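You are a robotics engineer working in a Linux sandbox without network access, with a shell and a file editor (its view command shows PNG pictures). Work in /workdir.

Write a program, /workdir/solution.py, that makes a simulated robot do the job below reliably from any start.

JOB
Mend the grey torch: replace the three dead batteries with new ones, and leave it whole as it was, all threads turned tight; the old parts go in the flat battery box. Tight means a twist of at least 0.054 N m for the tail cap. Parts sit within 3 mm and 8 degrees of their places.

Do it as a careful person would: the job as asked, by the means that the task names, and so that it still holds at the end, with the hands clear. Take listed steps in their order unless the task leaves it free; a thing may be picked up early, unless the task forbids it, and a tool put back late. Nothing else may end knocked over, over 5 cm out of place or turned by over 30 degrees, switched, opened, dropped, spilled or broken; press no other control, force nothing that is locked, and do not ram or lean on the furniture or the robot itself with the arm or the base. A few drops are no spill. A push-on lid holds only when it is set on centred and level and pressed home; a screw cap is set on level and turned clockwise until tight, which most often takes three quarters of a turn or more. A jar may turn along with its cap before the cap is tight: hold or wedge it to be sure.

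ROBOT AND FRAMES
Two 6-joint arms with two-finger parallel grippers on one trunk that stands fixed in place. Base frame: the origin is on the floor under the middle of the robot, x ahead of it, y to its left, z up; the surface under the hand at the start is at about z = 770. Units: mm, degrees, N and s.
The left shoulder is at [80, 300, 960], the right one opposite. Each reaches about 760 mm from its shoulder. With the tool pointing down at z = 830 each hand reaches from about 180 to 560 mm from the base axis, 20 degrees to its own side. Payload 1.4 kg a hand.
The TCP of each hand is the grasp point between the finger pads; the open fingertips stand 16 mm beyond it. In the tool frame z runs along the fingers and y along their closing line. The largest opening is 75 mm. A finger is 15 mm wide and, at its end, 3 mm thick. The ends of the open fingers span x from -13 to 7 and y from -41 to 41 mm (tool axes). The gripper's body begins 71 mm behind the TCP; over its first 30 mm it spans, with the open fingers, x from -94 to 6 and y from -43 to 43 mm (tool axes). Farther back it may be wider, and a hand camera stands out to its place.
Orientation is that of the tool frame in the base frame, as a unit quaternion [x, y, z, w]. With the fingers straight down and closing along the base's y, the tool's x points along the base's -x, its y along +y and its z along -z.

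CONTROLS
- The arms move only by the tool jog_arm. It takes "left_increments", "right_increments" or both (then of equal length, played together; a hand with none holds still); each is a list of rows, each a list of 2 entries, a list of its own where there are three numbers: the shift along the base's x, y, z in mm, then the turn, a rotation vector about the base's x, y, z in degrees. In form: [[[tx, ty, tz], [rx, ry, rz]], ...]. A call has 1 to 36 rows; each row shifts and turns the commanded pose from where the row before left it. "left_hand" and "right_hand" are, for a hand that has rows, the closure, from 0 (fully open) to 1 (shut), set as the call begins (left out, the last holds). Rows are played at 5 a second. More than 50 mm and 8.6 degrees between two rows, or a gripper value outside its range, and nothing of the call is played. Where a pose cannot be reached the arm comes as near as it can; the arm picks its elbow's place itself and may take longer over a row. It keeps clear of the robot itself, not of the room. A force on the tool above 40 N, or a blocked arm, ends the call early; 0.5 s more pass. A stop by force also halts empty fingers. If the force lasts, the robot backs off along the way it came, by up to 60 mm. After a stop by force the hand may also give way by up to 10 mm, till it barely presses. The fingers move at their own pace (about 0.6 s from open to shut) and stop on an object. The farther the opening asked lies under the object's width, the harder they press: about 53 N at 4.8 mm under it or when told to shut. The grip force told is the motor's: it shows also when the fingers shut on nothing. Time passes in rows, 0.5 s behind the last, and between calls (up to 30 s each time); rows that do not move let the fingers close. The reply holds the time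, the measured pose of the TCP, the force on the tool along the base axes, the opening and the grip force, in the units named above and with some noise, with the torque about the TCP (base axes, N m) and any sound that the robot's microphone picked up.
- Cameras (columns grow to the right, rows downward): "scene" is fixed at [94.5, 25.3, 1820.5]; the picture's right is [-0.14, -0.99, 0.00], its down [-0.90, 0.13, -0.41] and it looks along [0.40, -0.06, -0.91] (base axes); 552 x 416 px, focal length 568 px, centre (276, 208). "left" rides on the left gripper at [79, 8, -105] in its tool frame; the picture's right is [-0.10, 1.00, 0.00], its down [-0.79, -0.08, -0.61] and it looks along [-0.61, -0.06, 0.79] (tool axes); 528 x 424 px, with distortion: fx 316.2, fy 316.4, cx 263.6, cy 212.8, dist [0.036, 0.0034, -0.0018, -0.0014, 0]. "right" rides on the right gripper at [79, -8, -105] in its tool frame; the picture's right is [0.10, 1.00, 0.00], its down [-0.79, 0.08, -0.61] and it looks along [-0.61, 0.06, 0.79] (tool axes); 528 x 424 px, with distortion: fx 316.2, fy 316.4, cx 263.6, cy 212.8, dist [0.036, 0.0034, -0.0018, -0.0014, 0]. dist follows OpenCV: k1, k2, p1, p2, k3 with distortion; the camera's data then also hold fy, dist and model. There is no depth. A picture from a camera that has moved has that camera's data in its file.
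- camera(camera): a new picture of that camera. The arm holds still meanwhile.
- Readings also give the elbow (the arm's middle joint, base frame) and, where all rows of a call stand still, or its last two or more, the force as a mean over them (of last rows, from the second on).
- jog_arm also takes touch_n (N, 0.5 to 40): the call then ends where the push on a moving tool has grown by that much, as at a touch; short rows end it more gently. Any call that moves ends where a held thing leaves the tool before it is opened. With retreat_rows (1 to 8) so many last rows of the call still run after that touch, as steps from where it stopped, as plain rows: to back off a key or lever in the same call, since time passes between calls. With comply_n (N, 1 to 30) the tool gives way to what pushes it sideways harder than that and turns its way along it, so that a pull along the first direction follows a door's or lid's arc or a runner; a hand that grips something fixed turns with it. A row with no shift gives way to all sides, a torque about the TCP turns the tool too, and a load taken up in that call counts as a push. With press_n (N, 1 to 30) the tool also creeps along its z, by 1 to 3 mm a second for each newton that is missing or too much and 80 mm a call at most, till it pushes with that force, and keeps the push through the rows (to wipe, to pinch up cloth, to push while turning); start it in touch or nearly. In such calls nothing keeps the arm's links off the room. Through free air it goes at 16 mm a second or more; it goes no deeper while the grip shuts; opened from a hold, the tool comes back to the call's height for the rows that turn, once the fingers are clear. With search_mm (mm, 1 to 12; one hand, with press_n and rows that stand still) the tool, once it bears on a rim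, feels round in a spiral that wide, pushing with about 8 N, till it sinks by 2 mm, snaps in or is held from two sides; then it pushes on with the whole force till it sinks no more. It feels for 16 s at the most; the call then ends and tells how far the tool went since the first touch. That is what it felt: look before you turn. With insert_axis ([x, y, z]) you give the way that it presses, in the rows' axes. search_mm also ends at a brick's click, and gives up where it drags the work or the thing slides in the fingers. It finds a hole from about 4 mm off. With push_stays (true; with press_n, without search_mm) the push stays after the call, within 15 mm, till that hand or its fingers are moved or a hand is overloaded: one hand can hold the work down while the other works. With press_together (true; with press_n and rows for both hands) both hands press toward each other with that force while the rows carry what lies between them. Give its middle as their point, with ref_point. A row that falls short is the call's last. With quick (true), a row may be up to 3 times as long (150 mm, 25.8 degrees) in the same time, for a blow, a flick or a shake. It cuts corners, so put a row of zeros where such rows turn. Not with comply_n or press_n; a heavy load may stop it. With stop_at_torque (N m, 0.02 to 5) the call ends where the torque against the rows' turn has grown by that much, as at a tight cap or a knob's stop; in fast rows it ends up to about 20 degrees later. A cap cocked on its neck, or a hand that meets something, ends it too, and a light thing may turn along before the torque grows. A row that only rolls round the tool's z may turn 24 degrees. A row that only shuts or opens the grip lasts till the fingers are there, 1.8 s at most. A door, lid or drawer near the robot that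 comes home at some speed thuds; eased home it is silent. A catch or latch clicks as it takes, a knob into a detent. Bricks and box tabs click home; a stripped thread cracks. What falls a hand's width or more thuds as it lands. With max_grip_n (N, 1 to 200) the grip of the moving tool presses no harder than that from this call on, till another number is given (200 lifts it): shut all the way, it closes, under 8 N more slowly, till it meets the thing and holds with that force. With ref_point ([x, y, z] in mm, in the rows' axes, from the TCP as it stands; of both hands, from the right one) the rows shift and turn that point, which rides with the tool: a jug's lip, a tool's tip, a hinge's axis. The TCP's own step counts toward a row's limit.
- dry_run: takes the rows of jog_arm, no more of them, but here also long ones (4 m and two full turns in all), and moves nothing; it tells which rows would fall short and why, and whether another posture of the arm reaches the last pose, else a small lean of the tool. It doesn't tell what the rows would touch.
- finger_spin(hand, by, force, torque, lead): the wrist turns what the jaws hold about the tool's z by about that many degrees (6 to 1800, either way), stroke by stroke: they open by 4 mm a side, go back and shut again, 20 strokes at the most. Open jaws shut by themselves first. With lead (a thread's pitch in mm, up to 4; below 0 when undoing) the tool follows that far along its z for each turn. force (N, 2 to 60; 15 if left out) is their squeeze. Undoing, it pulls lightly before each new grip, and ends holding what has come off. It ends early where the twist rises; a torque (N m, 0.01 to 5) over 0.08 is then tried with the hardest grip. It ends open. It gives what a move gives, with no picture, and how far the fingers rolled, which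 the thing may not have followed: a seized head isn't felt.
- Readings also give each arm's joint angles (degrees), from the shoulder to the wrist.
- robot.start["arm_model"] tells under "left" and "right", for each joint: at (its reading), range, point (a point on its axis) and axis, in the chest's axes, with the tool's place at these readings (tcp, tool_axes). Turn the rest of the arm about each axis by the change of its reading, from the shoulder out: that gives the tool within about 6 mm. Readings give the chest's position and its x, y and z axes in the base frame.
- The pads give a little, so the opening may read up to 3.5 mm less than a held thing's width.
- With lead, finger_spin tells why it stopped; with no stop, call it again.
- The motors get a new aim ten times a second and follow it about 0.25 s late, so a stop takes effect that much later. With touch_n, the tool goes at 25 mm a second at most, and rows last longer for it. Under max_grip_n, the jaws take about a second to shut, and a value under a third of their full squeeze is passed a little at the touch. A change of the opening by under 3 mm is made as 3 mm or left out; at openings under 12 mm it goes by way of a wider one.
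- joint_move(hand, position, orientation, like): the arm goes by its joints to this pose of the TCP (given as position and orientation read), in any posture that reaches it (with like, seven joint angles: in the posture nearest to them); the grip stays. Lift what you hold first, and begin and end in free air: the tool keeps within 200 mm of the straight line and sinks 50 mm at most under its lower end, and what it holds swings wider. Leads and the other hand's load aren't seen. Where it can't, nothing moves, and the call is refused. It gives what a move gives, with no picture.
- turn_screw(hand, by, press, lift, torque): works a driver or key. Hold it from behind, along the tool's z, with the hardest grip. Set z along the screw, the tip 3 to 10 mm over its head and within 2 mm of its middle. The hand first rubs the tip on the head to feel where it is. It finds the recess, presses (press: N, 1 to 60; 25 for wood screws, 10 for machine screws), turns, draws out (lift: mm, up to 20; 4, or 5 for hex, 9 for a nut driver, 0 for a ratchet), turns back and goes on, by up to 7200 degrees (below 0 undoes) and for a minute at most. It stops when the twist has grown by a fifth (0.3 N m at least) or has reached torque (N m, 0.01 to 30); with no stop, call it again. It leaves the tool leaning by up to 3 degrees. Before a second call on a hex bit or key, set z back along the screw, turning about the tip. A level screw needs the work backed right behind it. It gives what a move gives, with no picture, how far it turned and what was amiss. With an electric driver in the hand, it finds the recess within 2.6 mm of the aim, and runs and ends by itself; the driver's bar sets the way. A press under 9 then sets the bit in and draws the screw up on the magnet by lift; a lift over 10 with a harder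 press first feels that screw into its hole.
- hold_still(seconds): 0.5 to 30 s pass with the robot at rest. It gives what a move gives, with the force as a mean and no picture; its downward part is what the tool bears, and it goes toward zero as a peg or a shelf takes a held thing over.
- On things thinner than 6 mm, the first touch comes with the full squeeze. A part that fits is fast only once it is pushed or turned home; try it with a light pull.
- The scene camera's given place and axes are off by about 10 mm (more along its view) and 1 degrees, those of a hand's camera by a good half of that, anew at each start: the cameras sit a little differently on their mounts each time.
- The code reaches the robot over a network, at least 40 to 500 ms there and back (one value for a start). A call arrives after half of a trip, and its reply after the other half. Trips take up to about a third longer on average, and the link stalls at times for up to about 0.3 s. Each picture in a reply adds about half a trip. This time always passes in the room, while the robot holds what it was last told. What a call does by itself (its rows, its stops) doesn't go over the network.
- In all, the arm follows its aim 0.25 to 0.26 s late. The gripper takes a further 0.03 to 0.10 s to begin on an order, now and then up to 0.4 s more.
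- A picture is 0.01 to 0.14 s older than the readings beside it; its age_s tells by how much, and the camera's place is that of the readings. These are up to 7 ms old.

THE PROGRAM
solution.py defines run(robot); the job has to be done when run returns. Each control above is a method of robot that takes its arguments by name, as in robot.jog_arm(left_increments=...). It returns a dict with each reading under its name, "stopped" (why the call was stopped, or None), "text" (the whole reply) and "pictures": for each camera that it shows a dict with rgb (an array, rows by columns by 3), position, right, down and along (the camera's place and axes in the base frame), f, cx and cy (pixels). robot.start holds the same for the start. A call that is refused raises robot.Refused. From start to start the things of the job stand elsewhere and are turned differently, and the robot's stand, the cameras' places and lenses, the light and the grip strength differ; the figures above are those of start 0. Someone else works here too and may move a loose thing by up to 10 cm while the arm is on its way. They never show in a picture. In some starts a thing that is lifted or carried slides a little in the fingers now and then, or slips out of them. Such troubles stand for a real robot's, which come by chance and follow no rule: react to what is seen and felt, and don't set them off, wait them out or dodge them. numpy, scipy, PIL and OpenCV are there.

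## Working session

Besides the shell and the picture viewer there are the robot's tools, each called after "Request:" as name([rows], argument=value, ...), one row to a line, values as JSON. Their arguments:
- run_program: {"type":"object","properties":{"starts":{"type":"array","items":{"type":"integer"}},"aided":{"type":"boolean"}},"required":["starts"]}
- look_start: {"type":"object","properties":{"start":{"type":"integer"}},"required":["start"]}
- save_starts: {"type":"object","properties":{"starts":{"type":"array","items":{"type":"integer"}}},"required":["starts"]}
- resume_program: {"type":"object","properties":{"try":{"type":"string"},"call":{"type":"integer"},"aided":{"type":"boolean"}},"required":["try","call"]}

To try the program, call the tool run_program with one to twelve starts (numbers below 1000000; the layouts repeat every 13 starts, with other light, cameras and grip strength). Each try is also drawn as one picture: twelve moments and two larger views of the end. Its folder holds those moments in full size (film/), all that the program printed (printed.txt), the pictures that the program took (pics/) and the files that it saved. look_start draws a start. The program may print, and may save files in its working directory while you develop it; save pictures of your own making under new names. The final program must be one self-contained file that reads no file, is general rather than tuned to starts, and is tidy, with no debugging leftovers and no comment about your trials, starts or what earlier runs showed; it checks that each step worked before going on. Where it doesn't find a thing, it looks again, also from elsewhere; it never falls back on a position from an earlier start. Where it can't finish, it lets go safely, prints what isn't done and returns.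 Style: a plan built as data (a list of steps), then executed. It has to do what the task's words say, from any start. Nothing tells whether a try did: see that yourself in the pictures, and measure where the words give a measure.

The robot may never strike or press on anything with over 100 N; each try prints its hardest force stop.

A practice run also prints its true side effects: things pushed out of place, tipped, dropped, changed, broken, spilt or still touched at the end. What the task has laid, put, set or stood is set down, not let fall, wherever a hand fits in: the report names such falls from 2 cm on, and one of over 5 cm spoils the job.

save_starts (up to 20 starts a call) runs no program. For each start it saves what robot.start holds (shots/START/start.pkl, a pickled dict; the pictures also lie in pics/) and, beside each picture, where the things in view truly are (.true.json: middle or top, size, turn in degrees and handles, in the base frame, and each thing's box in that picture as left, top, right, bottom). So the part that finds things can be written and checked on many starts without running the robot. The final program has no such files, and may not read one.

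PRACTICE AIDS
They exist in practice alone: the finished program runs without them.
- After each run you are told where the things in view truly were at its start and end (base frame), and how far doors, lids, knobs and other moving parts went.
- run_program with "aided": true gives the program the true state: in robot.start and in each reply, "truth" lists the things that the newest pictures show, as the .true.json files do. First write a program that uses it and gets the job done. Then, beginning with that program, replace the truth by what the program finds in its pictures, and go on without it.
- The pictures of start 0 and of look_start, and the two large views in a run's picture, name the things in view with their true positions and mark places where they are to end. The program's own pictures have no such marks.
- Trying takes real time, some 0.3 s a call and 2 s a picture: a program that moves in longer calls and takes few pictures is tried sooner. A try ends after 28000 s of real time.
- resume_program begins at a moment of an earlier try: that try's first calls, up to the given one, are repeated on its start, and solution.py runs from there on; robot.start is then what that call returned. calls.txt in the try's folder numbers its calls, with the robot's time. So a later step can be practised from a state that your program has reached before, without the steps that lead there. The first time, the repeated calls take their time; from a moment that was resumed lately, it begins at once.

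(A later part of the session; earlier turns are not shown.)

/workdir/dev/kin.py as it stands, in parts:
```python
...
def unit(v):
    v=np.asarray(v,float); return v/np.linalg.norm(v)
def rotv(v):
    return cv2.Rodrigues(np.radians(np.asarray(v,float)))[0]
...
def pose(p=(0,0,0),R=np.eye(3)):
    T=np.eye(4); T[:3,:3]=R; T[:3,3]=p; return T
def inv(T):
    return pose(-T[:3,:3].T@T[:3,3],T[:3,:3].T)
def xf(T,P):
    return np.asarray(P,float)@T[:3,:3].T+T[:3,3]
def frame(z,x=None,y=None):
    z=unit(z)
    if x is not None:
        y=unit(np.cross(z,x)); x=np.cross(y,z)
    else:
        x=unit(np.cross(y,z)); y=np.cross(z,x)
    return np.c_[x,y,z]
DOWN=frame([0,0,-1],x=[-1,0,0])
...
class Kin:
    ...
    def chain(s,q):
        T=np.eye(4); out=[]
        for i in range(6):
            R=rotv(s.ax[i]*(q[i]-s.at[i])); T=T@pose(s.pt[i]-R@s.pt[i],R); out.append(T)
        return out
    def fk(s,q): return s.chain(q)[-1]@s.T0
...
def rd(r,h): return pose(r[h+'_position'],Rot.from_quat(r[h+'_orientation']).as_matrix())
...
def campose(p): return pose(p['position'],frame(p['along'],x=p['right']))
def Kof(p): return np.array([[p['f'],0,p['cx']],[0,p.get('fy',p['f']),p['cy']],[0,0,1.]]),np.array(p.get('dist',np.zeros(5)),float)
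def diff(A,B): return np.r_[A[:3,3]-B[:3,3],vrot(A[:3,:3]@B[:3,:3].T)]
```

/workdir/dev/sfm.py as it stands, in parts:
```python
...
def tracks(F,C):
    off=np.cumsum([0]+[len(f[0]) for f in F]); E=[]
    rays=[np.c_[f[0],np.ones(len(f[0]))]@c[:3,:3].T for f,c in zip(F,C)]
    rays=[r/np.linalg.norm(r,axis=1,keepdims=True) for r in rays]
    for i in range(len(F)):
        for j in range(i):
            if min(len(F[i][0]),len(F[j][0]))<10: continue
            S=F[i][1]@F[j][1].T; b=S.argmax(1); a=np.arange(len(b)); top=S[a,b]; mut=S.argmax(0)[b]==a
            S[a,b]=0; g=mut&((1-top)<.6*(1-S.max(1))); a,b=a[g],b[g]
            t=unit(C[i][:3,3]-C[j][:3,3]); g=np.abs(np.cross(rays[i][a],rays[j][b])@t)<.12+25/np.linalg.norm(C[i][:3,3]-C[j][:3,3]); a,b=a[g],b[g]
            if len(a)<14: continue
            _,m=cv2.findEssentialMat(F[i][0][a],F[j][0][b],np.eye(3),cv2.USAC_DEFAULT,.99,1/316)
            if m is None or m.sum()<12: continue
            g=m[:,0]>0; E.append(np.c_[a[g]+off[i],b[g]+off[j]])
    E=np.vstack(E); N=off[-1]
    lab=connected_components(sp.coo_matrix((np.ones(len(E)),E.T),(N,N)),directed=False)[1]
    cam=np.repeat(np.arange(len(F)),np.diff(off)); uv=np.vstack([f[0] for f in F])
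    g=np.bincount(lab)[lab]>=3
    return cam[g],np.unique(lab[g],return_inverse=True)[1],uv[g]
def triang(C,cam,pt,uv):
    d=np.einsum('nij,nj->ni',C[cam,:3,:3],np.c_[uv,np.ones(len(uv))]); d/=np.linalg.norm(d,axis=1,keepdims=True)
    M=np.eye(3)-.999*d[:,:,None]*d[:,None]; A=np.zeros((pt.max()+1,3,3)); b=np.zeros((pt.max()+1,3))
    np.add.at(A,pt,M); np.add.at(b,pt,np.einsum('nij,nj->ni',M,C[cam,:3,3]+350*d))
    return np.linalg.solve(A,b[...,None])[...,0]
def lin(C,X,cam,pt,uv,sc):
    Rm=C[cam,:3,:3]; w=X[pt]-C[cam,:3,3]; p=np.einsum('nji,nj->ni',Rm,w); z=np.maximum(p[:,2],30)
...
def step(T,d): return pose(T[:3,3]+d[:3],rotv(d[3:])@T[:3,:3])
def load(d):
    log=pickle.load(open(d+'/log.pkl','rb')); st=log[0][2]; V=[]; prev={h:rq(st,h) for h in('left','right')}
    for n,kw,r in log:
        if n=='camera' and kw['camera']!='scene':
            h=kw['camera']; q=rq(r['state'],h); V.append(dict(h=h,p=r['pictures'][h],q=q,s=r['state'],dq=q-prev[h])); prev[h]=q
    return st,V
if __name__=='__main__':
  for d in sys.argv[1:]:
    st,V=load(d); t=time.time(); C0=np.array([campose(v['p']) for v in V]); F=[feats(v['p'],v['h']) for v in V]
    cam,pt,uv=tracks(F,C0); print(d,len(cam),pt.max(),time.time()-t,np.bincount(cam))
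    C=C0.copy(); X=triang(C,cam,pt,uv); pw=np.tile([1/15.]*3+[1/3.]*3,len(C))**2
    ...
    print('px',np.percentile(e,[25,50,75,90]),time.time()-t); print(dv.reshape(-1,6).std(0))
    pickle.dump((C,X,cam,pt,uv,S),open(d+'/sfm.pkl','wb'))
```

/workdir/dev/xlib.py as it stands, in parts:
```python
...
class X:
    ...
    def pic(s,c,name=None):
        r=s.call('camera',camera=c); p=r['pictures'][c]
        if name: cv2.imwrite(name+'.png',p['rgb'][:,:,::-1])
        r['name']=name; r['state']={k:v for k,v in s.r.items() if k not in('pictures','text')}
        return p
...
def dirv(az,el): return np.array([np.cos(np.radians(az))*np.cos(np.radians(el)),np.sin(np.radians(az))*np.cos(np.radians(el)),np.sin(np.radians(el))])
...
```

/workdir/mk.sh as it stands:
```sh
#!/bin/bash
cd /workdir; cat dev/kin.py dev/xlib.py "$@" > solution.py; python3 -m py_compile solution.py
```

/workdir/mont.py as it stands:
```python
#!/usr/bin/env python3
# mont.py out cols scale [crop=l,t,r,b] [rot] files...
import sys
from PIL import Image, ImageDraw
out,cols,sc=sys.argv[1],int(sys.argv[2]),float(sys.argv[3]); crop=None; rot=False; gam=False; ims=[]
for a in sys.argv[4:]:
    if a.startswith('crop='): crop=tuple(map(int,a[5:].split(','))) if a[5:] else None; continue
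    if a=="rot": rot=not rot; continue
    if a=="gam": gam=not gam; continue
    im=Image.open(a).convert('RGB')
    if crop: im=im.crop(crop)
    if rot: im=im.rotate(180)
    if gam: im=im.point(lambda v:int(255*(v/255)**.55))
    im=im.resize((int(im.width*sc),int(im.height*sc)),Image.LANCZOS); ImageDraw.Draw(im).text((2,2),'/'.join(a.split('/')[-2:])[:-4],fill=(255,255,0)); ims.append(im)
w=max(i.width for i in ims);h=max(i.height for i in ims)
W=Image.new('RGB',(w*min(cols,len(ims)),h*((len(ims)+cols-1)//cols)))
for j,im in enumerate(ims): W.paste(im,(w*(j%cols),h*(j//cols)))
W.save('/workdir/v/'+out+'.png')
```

```bash
cd /workdir && python3 - <<'EOF'
s=open('dev/sfm.py').read()
s=s.replace("E.append(np.c_[a[g]+off[i],b[g]+off[j]])","E.append(np.c_[a[g]+off[i],b[g]+off[j],top[a[g]]])")
s=s.replace("""    lab=connected_components(sp.coo_matrix((np.ones(len(E)),E.T),(N,N)),directed=False)[1]
    cam=np.repeat(np.arange(len(F)),np.diff(off)); uv=np.vstack([f[0] for f in F])
""","""    cam=np.repeat(np.arange(len(F)),np.diff(off)); uv=np.vstack([f[0] for f in F])
    lab=list(range(N)); mem={i:{c:i} for i,c in enumerate(cam.tolist())}
    for a,b in E[np.argsort(-E[:,2]),:2].astype(int).tolist():
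        a,b=lab[a],lab[b]
        if mem[a].keys().isdisjoint(mem[b]):
            for i in mem[b].values(): lab[i]=a
            mem[a].update(mem.pop(b))
    lab=np.array(lab)
""")
s=s.replace(",np.bincount(cam))",")")
open('dev/sfm.py','w').write(s)
EOF
python3 dev/sfm.py runs/012_start{1,3,11}
cat > dev/a8.py <<'EOF'
from sfm import *
from scipy.optimize import least_squares
def grav(k,q):
    C=k.chain(q); P=[xf(C[i],k.pt[i]) for i in range(6)]; T=C[5]@k.T0
    M=[(1,1.5,(P[1]+P[2])/2),(2,1.0,(P[2]+P[3])/2),(3,.45,(P[3]+P[4])/2),(4,.4,(P[4]+P[5])/2),(5,.7,xf(T,[-44,0,-100]))]
    return np.array([sum(np.cross(c-P[j],[0,0,-9.81e-3*m])@(C[j][:3,:3]@k.ax[j]) for l,m,c in M if l>=j) for j in range(6)])
if __name__=='__main__':
  for d in sys.argv[1:]:
    st,V=load(d); C,X,cam,pt,uv,S=pickle.load(open(d+'/sfm.pkl','rb')); H=('left','right')
    K={h:Kin(st,h) for h in H}; G=[grav(K[v['h']],v['q']) for v in V]
    Mt=[inv(K[v['h']].fk(v['q']))@campose(v['p']) for v in V]
    def res(x,use,raw=False):
        out=[]
        for v,c,g,m in zip(V,C,G,Mt):
            p=x[7:].reshape(2,-1)[H.index(v['h'])].reshape(-1,6)*np.array(use)[:,None]
            q=v['q']+p[0]+p[2]*g+p[3]*np.tanh(g/.05)+p[4]*np.sign(v['dq'])+p[5]*(v['q']-K[v['h']].at)/100
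            T=step(np.eye(4),p[6])@K[v['h']].fk(q)@m@step(np.eye(4),p[1])
            c=pose(rotv(x[3:6])@(c[:3,3]-[300,0,1000])*(1+x[6]/100)+[300,0,1000]+x[:3],rotv(x[3:6])@c[:3,:3])
            out.append(diff(c,T))
        out=np.array(out)
        return out if raw else np.r_[(out*[1,1,1,5,5,5]).ravel(),x*.03]
    for name,use in [('off+cam',[1,1,0,0,0,0,0]),('+flex',[1,1,1,0,0,0,0]),('+gsign',[1,1,1,1,0,0,0]),('+dir',[1,1,1,1,1,0,0]),('+gain',[1,1,1,1,1,1,0])]:
        s=least_squares(res,np.zeros(7+84),args=(use,),max_nfev=5); print(d,name,res(s.x,use,True).std(0))
    print(s.x[:7]); print(np.hstack(s.x[7:].reshape(2,-1,6))[:6])
EOF
cd dev; python3 a8.py ../runs/012_start{1,3,11}
```

```text
runs/012_start1 11805 1573 5.545531749725342
px [0.16 0.33 0.9  5.67] 7.070498704910278
[3.82 3.83 4.49 2.35 0.58 0.51]
runs/012_start3 11295 1489 5.60206151008606
px [0.16 0.35 1.   7.88] 7.15501070022583
[ 5.39  5.15 10.09  3.06  1.87  1.  ]
runs/012_start11 13673 1777 4.25698447227478
px [0.14 0.28 0.67 2.46] 6.064883470535278
[7.28 4.73 6.95 2.14 3.97 0.51]
../runs/012_start1 off+cam [0.91 1.04 1.1  0.12 0.15 0.16]
../runs/012_start1 +flex [0.88 1.05 1.04 0.11 0.13 0.16]
../runs/012_start1 +gsign [0.88 1.01 0.99 0.1  0.12 0.16]
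../runs/012_start1 +dir [0.76 0.72 0.85 0.07 0.12 0.1 ]
../runs/012_start1 +gain [0.64 0.69 0.8  0.07 0.12 0.1 ]
[-5.94 -2.91 -5.93  0.27  3.08  0.6   0.47]
[[ 0.39  0.23 -0.61  1.51  1.16  1.48 -0.53  0.53 -0.87  1.82 -0.97 -2.02]
 [-1.53 -1.63  1.22  0.13 -1.03  1.43 -1.17 -4.54  1.7   0.5  -0.13  0.67]
 [ 0.    0.1   0.07  0.37 -0.1   0.    0.    0.06  0.11  0.34  0.29  0.  ]
 [ 0.    0.23 -0.61  1.51  0.07  0.03 -0.    0.53 -0.87  1.82  0.05  0.06]
 [-0.17 -0.07 -0.02 -0.03 -0.1  -0.04 -0.16 -0.02  0.03  0.03 -0.08 -0.01]
 [ 0.1  -0.32  0.59  0.29 -0.19 -0.07 -0.62 -0.22  1.    0.68 -0.34 -0.03]]
../runs/012_start3 off+cam [0.98 1.33 0.75 0.15 0.16 0.16]
../runs/012_start3 +flex [0.94 1.27 0.79 0.15 0.14 0.16]
../runs/012_start3 +gsign [0.93 1.25 0.76 0.14 0.13 0.16]
../runs/012_start3 +dir [0.77 0.91 0.67 0.1  0.1  0.14]
../runs/012_start3 +gain [0.72 0.85 0.64 0.1  0.1  0.15]
[-3.3   3.46 -3.71  1.44  1.37 -2.31  1.11]
[[ 1.    0.23 -0.18  1.03  2.61 -4.51  0.37  0.18 -0.53  1.39  1.18  1.76]
 [ 1.76 -5.41  3.45 -0.17  0.04  0.78  0.38 -1.69 -2.07 -0.22 -0.32  1.21]
 [-0.    0.04 -0.08  0.23 -0.03  0.   -0.    0.05 -0.03  0.12  0.11  0.  ]
 [-0.    0.23 -0.18  1.03  0.07  0.06 -0.    0.18 -0.53  1.39  0.06  0.01]
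 [-0.19 -0.05 -0.02 -0.03 -0.1  -0.09 -0.17 -0.06 -0.03 -0.03 -0.09 -0.07]
 [-0.56 -0.5   0.17  0.1   0.03 -0.02 -0.02 -0.36  0.26 -0.19  0.21 -0.02]]
../runs/012_start11 off+cam [1.   1.24 2.02 0.19 0.13 0.16]
../runs/012_start11 +flex [1.11 1.16 1.56 0.12 0.17 0.17]
../runs/012_start11 +gsign [1.07 1.09 1.43 0.12 0.15 0.17]
../runs/012_start11 +dir [1.01 1.04 1.32 0.11 0.16 0.09]
../runs/012_start11 +gain [0.84 0.99 1.27 0.11 0.16 0.1 ]
[ 4.08 -5.94  0.31  0.22 -0.82 -2.08 -1.37]
[[ 1.53 -0.67  0.63 -3.14 -0.03 -1.06 -1.82  0.34 -0.26  0.15 -1.64  3.43]
 [ 0.58  5.15  0.09 -0.06  0.34  0.35  2.02 -1.96 -0.77 -0.27  0.75 -0.36]
 [ 0.    0.02  0.15 -0.12  0.39  0.   -0.   -0.    0.09  0.09  0.12  0.  ]
 [-0.   -0.67  0.63 -3.14  0.12  0.06 -0.    0.34 -0.26  0.15  0.16  0.01]
 [-0.16 -0.08 -0.12 -0.08 -0.06 -0.04 -0.13  0.04  0.01  0.03 -0.04 -0.02]
 [ 0.52  0.62 -1.25 -1.35 -0.32 -0.18  0.14 -0.31 -0.04 -0.1   0.38 -0.05]]
```

```bash
cd /workdir
cat > dev/e9.py <<'EOF'
def main(x):
    x.to({L:pose([330,320,960],DOWN),R:pose([330,-320,960],DOWN)})
    x.to({h:pose([400,s*320,1060],frame(dirv(0,-12),x=[0,0,-1])) for h,s in((L,1),(R,-1))},tail=2)
    for w in (75,50,25,0):
        x.to(dict(x.cmd),left_hand=1-w/75,right_hand=1-w/75,tail=4)
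        for h in (L,R): x.pic(h,f'{h}{w}')
EOF
./mk.sh dev/e9.py
```

```text
(no output)
```

Request:
run_program(starts=[1,3,11,8], aided=true)

```text
start 1: the program ran to its end; ended at 14 s after 14 calls; force stops 0; side effects: none; picture: runs/013_start1/film.png
truly, at the start (base frame, mm): torch middle [342.0, 147.0, 822.0], turned -41.0 degrees; new white battery middle [408.0, 299.0, 798.0], turned 150.0 degrees; new white battery middle [409.0, 254.0, 798.0], turned 150.0 degrees; new white battery middle [410.0, 209.0, 798.0], turned 150.0 degrees; tail cap middle [342.0, 147.0, 867.0], turned -41.0 degrees; lower case middle [415.0, -355.0, 796.0], turned -90.0 degrees; battery stand middle [427.0, 254.0, 781.0], turned -89.0 degrees; assembly board middle [355.0, -355.0, 779.0], turned -90.0 degrees; dynamo middle [415.0, -220.0, 791.0], turned -90.0 degrees; upper case middle [305.0, -355.0, 792.0], turned -90.0 degrees; middle gear middle [310.0, -220.0, 786.0], turned -90.0 degrees; untested alkaline battery middle [539.0, -317.0, 779.0], turned 157.0 degrees; test battery box middle [542.0, -330.0, 791.0], turned -95.0 degrees; small gear middle [415.0, -155.0, 788.0], turned -90.0 degrees; untested alkaline battery middle [550.0, -295.0, 779.0], turned -3.0 degrees; untested alkaline battery middle [542.0, -356.0, 779.0], turned 17.0 degrees
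truly, at the end (base frame, mm): torch middle [342.0, 147.0, 822.0], turned -41.0 degrees; new white battery middle [408.0, 299.0, 798.0], turned 150.0 degrees; new white battery middle [409.0, 254.0, 798.0], turned 150.0 degrees; new white battery middle [410.0, 209.0, 798.0], turned 150.0 degrees; tail cap middle [342.0, 147.0, 867.0], turned -41.0 degrees; dynamo middle [415.0, -220.0, 791.0], turned -90.0 degrees; battery stand middle [427.0, 254.0, 781.0], turned -89.0 degrees; assembly board middle [355.0, -355.0, 779.0], turned -90.0 degrees; middle gear middle [310.0, -220.0, 786.0], turned -90.0 degrees; small gear middle [415.0, -155.0, 788.0], turned -90.0 degrees; grey torch zoom head middle [342.0, 147.0, 786.0], slid to 0.0 (shut 0.0, open 14.0); drive gear middle [310.0, -155.0, 792.0], turned -90.0 degrees; torch leaflet middle [608.0, 134.0, 903.0], turned -94.0 degrees; storage cell middle [405.0, -103.0, 789.0], turned -90.0 degrees; storage cell middle [325.0, -103.0, 789.0], turned -90.0 degrees; rechargeable battery box middle [575.0, -466.0, 791.0], turned -104.0 degrees
truly, parts that move: grey torch zoom head slides from 0 (shut) to 14 (open) mm: 0 at the start, 0 to 0 on the way, 0 at the end

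start 3: the program ran to its end; ended at 18 s after 14 calls; force stops 0; side effects: none; picture: runs/013_start3/film.png
truly, at the start (base frame, mm): torch middle [316.0, 228.0, 822.0], turned -39.0 degrees; new white battery middle [387.0, 355.0, 798.0], turned 149.0 degrees; new white battery middle [386.0, 310.0, 798.0], turned 149.0 degrees; new white battery middle [386.0, 265.0, 798.0], turned 149.0 degrees; tail cap middle [316.0, 228.0, 867.0], turned -39.0 degrees; flat battery box top [556.0, -125.0, 773.0], turned -77.0 degrees; lower case middle [415.0, -305.0, 796.0], turned -90.0 degrees; battery stand middle [404.0, 310.0, 781.0], turned -91.0 degrees; grey torch button middle [316.0, 228.0, 875.0], slid to -0.0 (shut 0.0, open 2.0); assembly board middle [355.0, -305.0, 779.0], turned -90.0 degrees; upper case middle [305.0, -305.0, 792.0], turned -90.0 degrees; grey torch zoom head middle [316.0, 228.0, 786.0], slid to 0.0 (shut 0.0, open 14.0); dynamo middle [415.0, -170.0, 791.0], turned -90.0 degrees; lamp board middle [415.0, -440.0, 794.0], turned -90.0 degrees; test battery box middle [542.0, -280.0, 791.0], turned -95.0 degrees; untested alkaline battery middle [542.0, -306.0, 779.0], turned 17.0 degrees
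truly, at the end (base frame, mm): torch middle [316.0, 228.0, 822.0], turned -39.0 degrees; new white battery middle [387.0, 355.0, 798.0], turned 149.0 degrees; new white battery middle [386.0, 310.0, 798.0], turned 149.0 degrees; new white battery middle [386.0, 265.0, 798.0], turned 149.0 degrees; tail cap middle [316.0, 228.0, 867.0], turned -39.0 degrees; flat battery box top [556.0, -125.0, 773.0], turned -77.0 degrees; grey torch button middle [316.0, 228.0, 875.0], slid to -0.0 (shut 0.0, open 2.0); lower case middle [415.0, -305.0, 796.0], turned -90.0 degrees; battery stand middle [404.0, 310.0, 781.0], turned -91.0 degrees; upper case middle [305.0, -305.0, 792.0], turned -90.0 degrees; assembly board middle [355.0, -305.0, 779.0], turned -90.0 degrees; lamp board middle [415.0, -440.0, 794.0], turned -90.0 degrees; grey torch zoom head middle [316.0, 228.0, 786.0], slid to 0.0 (shut 0.0, open 14.0); torch leaflet middle [589.0, 196.0, 903.0], turned -92.0 degrees; test battery box middle [542.0, -280.0, 791.0], turned -95.0 degrees; dynamo middle [415.0, -170.0, 791.0], turned -90.0 degrees
truly, parts that move: grey torch button slides from 0 (shut) to 2 (open) mm: -0 at the start, -0 to -0 on the way, -0 at the end; grey torch zoom head slides from 0 (shut) to 14 (open) mm: 0 at the start, 0 to 0 on the way, 0 at the end

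start 11: the program ran to its end; ended at 19 s after 14 calls; force stops 0; side effects: none; picture: runs/013_start11/film.png
truly, at the start (base frame, mm): torch middle [263.0, 151.0, 822.0], turned -61.0 degrees; new white battery middle [371.0, 320.0, 798.0], turned 150.0 degrees; new white battery middle [372.0, 275.0, 798.0], turned 150.0 degrees; new white battery middle [372.0, 230.0, 798.0], turned 150.0 degrees; tail cap middle [263.0, 151.0, 867.0], turned -61.0 degrees; lower case middle [365.0, -305.0, 796.0], turned -90.0 degrees; battery stand middle [390.0, 275.0, 781.0], turned -90.0 degrees; test battery box middle [492.0, -280.0, 791.0], turned -95.0 degrees; untested alkaline battery middle [492.0, -306.0, 779.0], turned 17.0 degrees; assembly board middle [305.0, -305.0, 779.0], turned -90.0 degrees; untested alkaline battery middle [489.0, -267.0, 779.0], turned 157.0 degrees; untested alkaline battery middle [500.0, -245.0, 779.0], turned -3.0 degrees; lamp board middle [365.0, -440.0, 794.0], turned -90.0 degrees; dynamo middle [365.0, -170.0, 791.0], turned -90.0 degrees; rechargeable battery middle [528.0, -391.0, 779.0], turned -38.0 degrees; rechargeable battery box middle [525.0, -416.0, 791.0], turned -104.0 degrees
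truly, at the end (base frame, mm): torch middle [263.0, 151.0, 822.0], turned -61.0 degrees; new white battery middle [371.0, 320.0, 798.0], turned 150.0 degrees; new white battery middle [372.0, 275.0, 798.0], turned 150.0 degrees; new white battery middle [372.0, 230.0, 798.0], turned 150.0 degrees; tail cap middle [263.0, 151.0, 867.0], turned -61.0 degrees; lower case middle [365.0, -305.0, 796.0], turned -90.0 degrees; test battery box middle [492.0, -280.0, 791.0], turned -95.0 degrees; assembly board middle [305.0, -305.0, 779.0], turned -90.0 degrees; grey torch button middle [263.0, 151.0, 875.0], slid to -0.0 (shut 0.0, open 2.0); battery stand middle [390.0, 275.0, 781.0], turned -90.0 degrees; rechargeable battery middle [528.0, -391.0, 779.0], turned -38.0 degrees; rechargeable battery box middle [525.0, -416.0, 791.0], turned -104.0 degrees; flat alkaline battery middle [505.0, -161.0, 800.0], turned -135.0 degrees; torch leaflet middle [561.0, 174.0, 903.0], turned -94.0 degrees; flat alkaline battery middle [505.0, -161.0, 789.0], turned 67.0 degrees; flat battery box middle [505.0, -161.0, 791.0], turned -85.0 degrees
truly, parts that move: grey torch button slides from 0 (shut) to 2 (open) mm: -0 at the start, -0 to -0 on the way, -0 at the end

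start 8: the program ran to its end; ended at 13 s after 14 calls; force stops 0; side effects: none; picture: runs/013_start8/film.png
truly, at the start (base frame, mm): torch middle [289.0, 167.0, 822.0], turned -109.0 degrees; new white battery middle [367.0, 214.0, 798.0], turned 139.0 degrees; new white battery middle [358.0, 169.0, 798.0], turned 139.0 degrees; tail cap middle [289.0, 167.0, 867.0], turned -109.0 degrees; flat battery box top [521.0, -308.0, 773.0], turned -81.0 degrees; dynamo middle [365.0, -320.0, 791.0], turned -90.0 degrees; small gear middle [365.0, -255.0, 788.0], turned -90.0 degrees; storage cell middle [355.0, -203.0, 789.0], turned -90.0 degrees; flat alkaline battery middle [522.0, -308.0, 800.0], turned -131.0 degrees; flat alkaline battery middle [522.0, -308.0, 789.0], turned 72.0 degrees; flat battery box middle [521.0, -308.0, 791.0], turned -81.0 degrees; flat zinc carbon battery middle [521.0, -308.0, 779.0], turned -111.0 degrees; battery stand middle [376.0, 166.0, 781.0], turned -100.0 degrees; middle gear middle [260.0, -320.0, 786.0], turned -90.0 degrees; untested alkaline battery middle [500.0, -395.0, 779.0], turned -3.0 degrees; drive gear middle [260.0, -255.0, 792.0], turned -90.0 degrees
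truly, at the end (base frame, mm): torch middle [289.0, 167.0, 822.0], turned -109.0 degrees; tail cap middle [289.0, 167.0, 867.0], turned -109.0 degrees; flat battery box top [521.0, -308.0, 773.0], turned -81.0 degrees; dynamo middle [365.0, -320.0, 791.0], turned -90.0 degrees; small gear middle [365.0, -255.0, 788.0], turned -90.0 degrees; flat alkaline battery middle [522.0, -308.0, 800.0], turned -131.0 degrees; flat battery box middle [521.0, -308.0, 791.0], turned -81.0 degrees; untested alkaline battery middle [500.0, -395.0, 779.0], turned -3.0 degrees; lower case middle [365.0, -455.0, 796.0], turned -90.0 degrees; untested alkaline battery middle [489.0, -417.0, 779.0], turned 157.0 degrees; test battery box middle [492.0, -430.0, 791.0], turned -95.0 degrees; middle gear middle [260.0, -320.0, 786.0], turned -90.0 degrees; drive gear middle [260.0, -255.0, 792.0], turned -90.0 degrees; battery stand middle [376.0, 166.0, 781.0], turned -100.0 degrees; storage cell middle [275.0, -203.0, 789.0], turned -90.0 degrees; untested alkaline battery middle [492.0, -456.0, 779.0], turned 17.0 degrees
truly, parts that move: grey torch zoom head slides from 0 (shut) to 14 (open) mm: 0 at the start, 0 to 0 on the way, 0 at the end
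```

```bash
cd /workdir
./mont.py a 4 .9 gam runs/013_start1/left{75,50,25,0}.png runs/013_start{1,3,11,8}/right75.png
```

```text
(no output)
```

View /workdir/v/a.png

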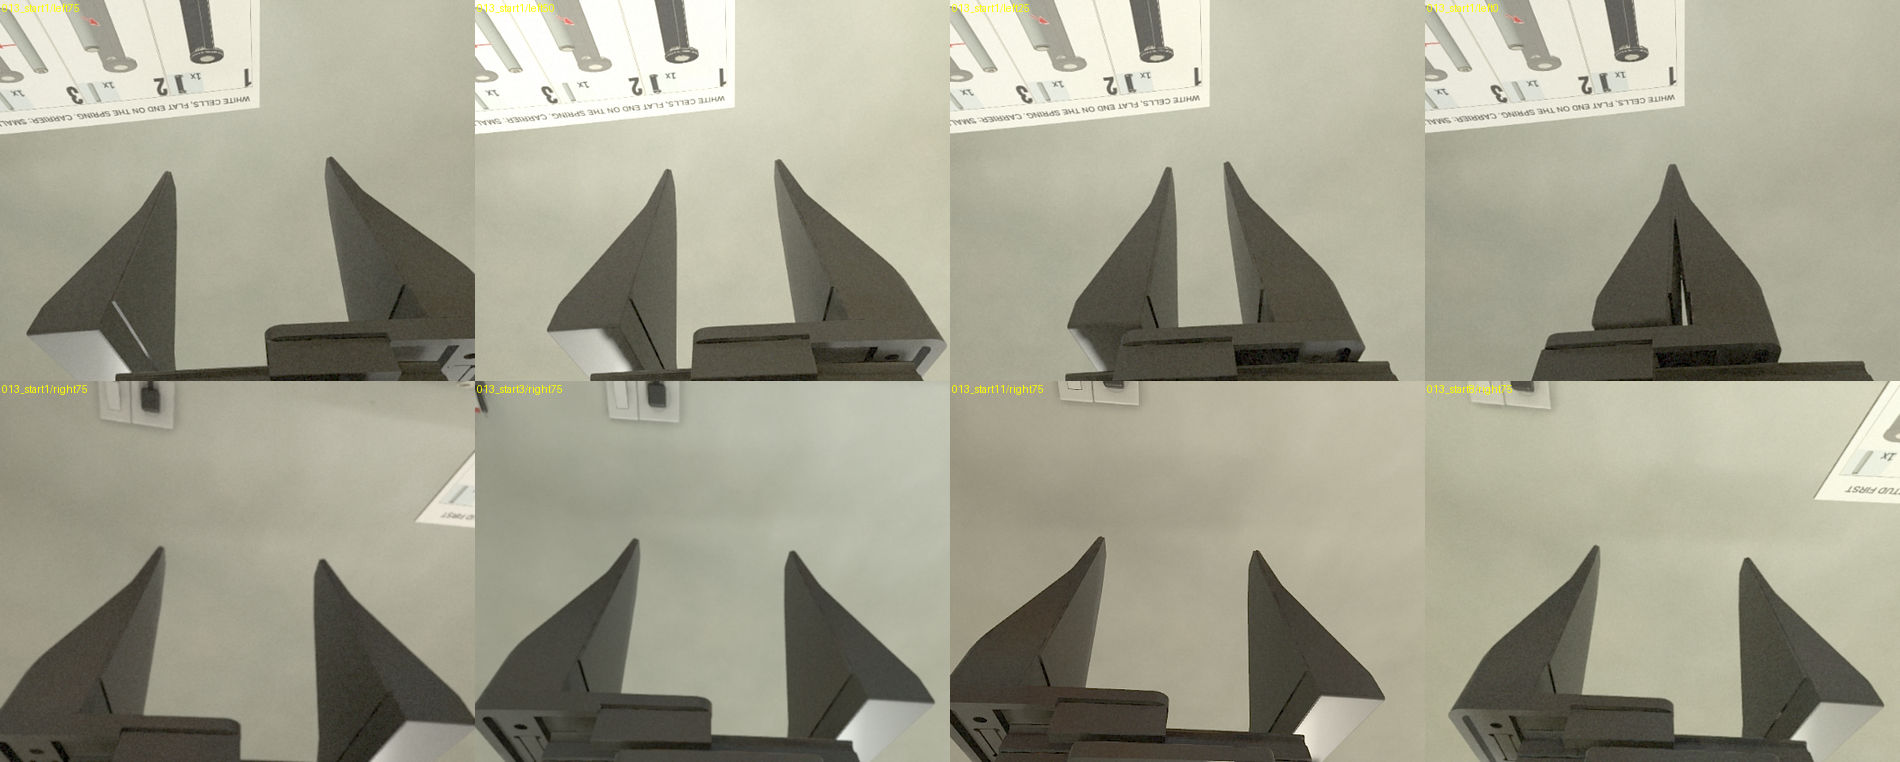

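```bash
cd /workdir/dev && cat > a9.py <<'EOF'
from sfm import *
from scipy.ndimage import map_coordinates, gaussian_filter
from scipy.optimize import least_squares
def proj(p,C,P):
    K,D=Kof(p); return cv2.projectPoints(xf(inv(C),P).reshape(-1,1,3),np.zeros(3),np.zeros(3),K,D)[0][:,0]
def samp(im,uv): return map_coordinates(im,[uv[...,1],uv[...,0]],order=1,mode='nearest')
if __name__=='__main__':
  st,V=load('../runs/013_start1'); V=[v for v in V if v['h']=='left']
  M=inv(rd(st,'left'))@campose(st['pictures']['left']); c=M[:3,3]; print([v['s']['left_grip_width'] for v in V])
  for phi in list(np.arange(30,36,.5))+list(np.arange(36,66,2)):
    out=[]
    for v in (V[0],V[2]):
        g=v['p']['rgb'].mean(2); s=np.linspace(-1.3,1.3,5000); d=np.array([-np.sin(np.radians(phi)),0,np.cos(np.radians(phi))])
        uv=proj(v['p'],M,c+100*(d+s[:,None]*[0,1,0])); a=samp(g,uv)<80; out.append(s[np.nonzero(a[1:]!=a[:-1])[0]])
    if len(out[0])==4==len(out[1]):
        w=[V[i]['s']['left_grip_width']/2 for i in (0,2)]; sg=np.array([-1,-1,1,1]); rho=sg*(w[0]-w[1])/(out[0]-out[1])
        P=c+rho[:,None]*(d+out[0][:,None]*[0,1,0]); P[:,1]-=sg*w[0]; print(phi,*P.round(1))
EOF
python3 a9.py
```

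```text
[75.0, 50.1, 24.9, 0.0]
32.5 [ 4.8  2.4 11.3] [ 5.2  4.3 10.7] [ 4.4  5.6 12. ] [5.8 8.1 9.7]
33.0 [4.8 1.9 9. ] [ 3.1  5.1 11.7] [ 2.4  5.6 12.7] [5.9 8.5 7.4]
33.5 [4.7 1.5 7.1] [ 1.   4.8 12.7] [ 1.   5.7 12.7] [5.9 8.9 5.3]
34.0 [4.7 1.1 4.9] [ 0.2  5.1 11.7] [-0.5  5.8 12.7] [5.5 9.4 3.7]
34.5 [4.8 0.8 2.8] [-1.3  5.1 11.7] [-2.   5.8 12.7] [6.  9.6 1.1]
35.0 [4.7 0.4 1. ] [-3.   4.9 12. ] [-3.5  5.7 12.7] [ 5.7 10.1 -0.4]
35.5 [ 5.1  0.3 -1.6] [-4.8  5.  12.3] [-5.1  5.7 12.7] [ 5.9 10.3 -2.7]
36 [ 4.8 -0.3 -3.1] [-6.6  4.8 12.7] [-6.3  5.8 12.3] [ 5.8 10.7 -4.4]
38 [  4.8  -1.6 -10.2] [-9.9  5.   8.6] [-9.6  5.6  8.2] [  6.1  11.9 -11.8]
40 [  5.2  -2.9 -17.2] [-12.9   5.2   4.4] [-12.9   5.8   4.4] [  6.3  13.5 -18.5]
42 [  5.3  -5.4 -23.3] [-15.9   5.3   0.2] [-16.1   5.6   0.5] [  6.3  15.9 -24.5]
44 [  5.2  -7.8 -28.8] [-19.8   5.1  -2.9] [-19.2   5.6  -3.5] [  6.2  18.3 -29.7]
46 [  5.5  -9.8 -34.2] [-23.3   4.8  -6.4] [-22.7   5.9  -7. ] [  6.4  20.3 -35.1]
48 [  5.3 -12.  -38.8] [-26.3   4.7 -10.3] [-25.7   6.1 -10.8] [  6.3  22.4 -39.7]
50 [  5.3 -13.9 -43.3] [-29.6   4.5 -14. ] [-29.3   6.4 -14.3] [  6.4  24.2 -44.2]
52 [  5.1 -15.8 -47.4] [-33.    4.3 -17.6] [-32.7   6.7 -17.9] [  6.2  26.2 -48.3]
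54 [  5.5 -17.2 -51.8] [-36.7   4.  -21.1] [-35.7   6.8 -21.8] [  6.1  27.8 -52.2]
56 [  5.4 -18.9 -55.5] [-39.9   3.8 -24.9] [-39.6   7.2 -25.1] [ 19.9  22.3 -65.3]
```

```bash
cd /workdir/dev && cat > a10.py <<'EOF'
from a9 import *
V0=np.array([[-39.3,1.7,-21.5],[-18.9,.25,.3],[-5.9,.4,16],[5.6,.5,16],[6,2.3,16],[6,7.4,-12],[6,21,-44]])
N=[8,8,5,2,10,10]
def pts(Vx,w):
    P=[];Q=[];S=[]
    for s in(-1,1):
        W=(Vx+[0,w/2,0])*[1,s,1]
        for i,n in enumerate(N):
            t=((np.arange(n)+1)/(n+1))[:,None]; P.append(W[i]+(W[i+1]-W[i])*t); Q.append(P[-1]+.1*unit(W[i+1]-W[i])); S+=[s]*n
    return np.vstack(P),np.vstack(Q),np.array(S)
cams=[]
for s in (1,3,11,8):
    st,V=load(f'../runs/013_start{s}')
    for h in('left','right'):
        cams.append((inv(rd(st,h))@campose(st['pictures'][h]),[(v['p'],v['s'][h+'_grip_width'],gaussian_filter(v['p']['rgb'].mean(2),.7)) for v in V if v['h']==h][:3],(s,h)))
x=np.zeros(48+21)
for rad in (25,15,8,4,3,2,2):
    obs=[]
    for i,(M,vs,_) in enumerate(cams):
        for p,w,g in vs:
            P,Q,S=pts(V0+x[48:].reshape(-1,3),w); C=step(M,x[6*i:6*i+6]); a=proj(p,C,P); t=proj(p,C,Q)-a; n=t[:,::-1]*[1,-1]*S[:,None]; n/=np.linalg.norm(n,axis=1,keepdims=True)
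            o=np.arange(-rad,rad+.01,.1); U=a[:,None]+o[:,None]*n[:,None]; G=samp(g,U+n[:,None])-samp(g,U-n[:,None]); G=gaussian_filter(G,(0,5))
            obs.append((i,p,w,a+o[G.argmax(1)][:,None]*n,n))
    def res(x):
        return np.concatenate([((proj(p,step(cams[i][0],x[6*i:6*i+6]),pts(V0+x[48:].reshape(-1,3),w)[0])-b)*n).sum(1)/.5 for i,p,w,b,n in obs]+[(x[:48].reshape(-1,6)/[3,3,3,.5,.5,.5]).ravel(),x[48:]/(2 if rad<5 else .01)])
    s=least_squares(res,x,loss='soft_l1',f_scale=2,max_nfev=8); x=s.x; print(rad,np.median(np.abs(s.fun))*.5)
print(V0+x[48:].reshape(-1,3))
for i,c in enumerate(cams): print(c[2],x[6*i:6*i+6])
EOF
python3 a10.py
```

```text
25 0.6081468860821354
15 0.1961163937537116
8 0.131799562806316
4 0.07525811535956048
3 0.09215679504981564
2 0.09718576326461323
2 0.09734215578379986
[[-38.8    1.48 -21.97]
 [-18.41   0.1    0.74]
 [ -5.71   0.16  15.23]
 [  4.59   0.16  15.02]
 [  5.32   2.67  15.48]
 [  5.49   7.54 -12.47]
 [  5.72  20.63 -44.16]]
(1, 'left') [-0.22 -5.06  3.03 -0.07  0.18  0.28]
(1, 'right') [ 0.14 -2.9   4.46 -0.26  0.7   0.17]
(3, 'left') [ 1.32  0.86  9.14 -0.65 -0.2   0.3 ]
(3, 'right') [ 1.77 -2.04 -0.54 -0.48 -0.03  0.19]
(11, 'left') [-4.42 -0.11  0.3  -0.54 -0.07 -0.23]
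(11, 'right') [ 2.84  1.67 -3.14 -0.46 -0.17 -0.47]
(8, 'left') [-4.15 -4.74  0.97  0.28 -0.01 -0.01]
(8, 'right') [ 6.28 -6.18 -3.1  -0.11  0.14  0.06]
```

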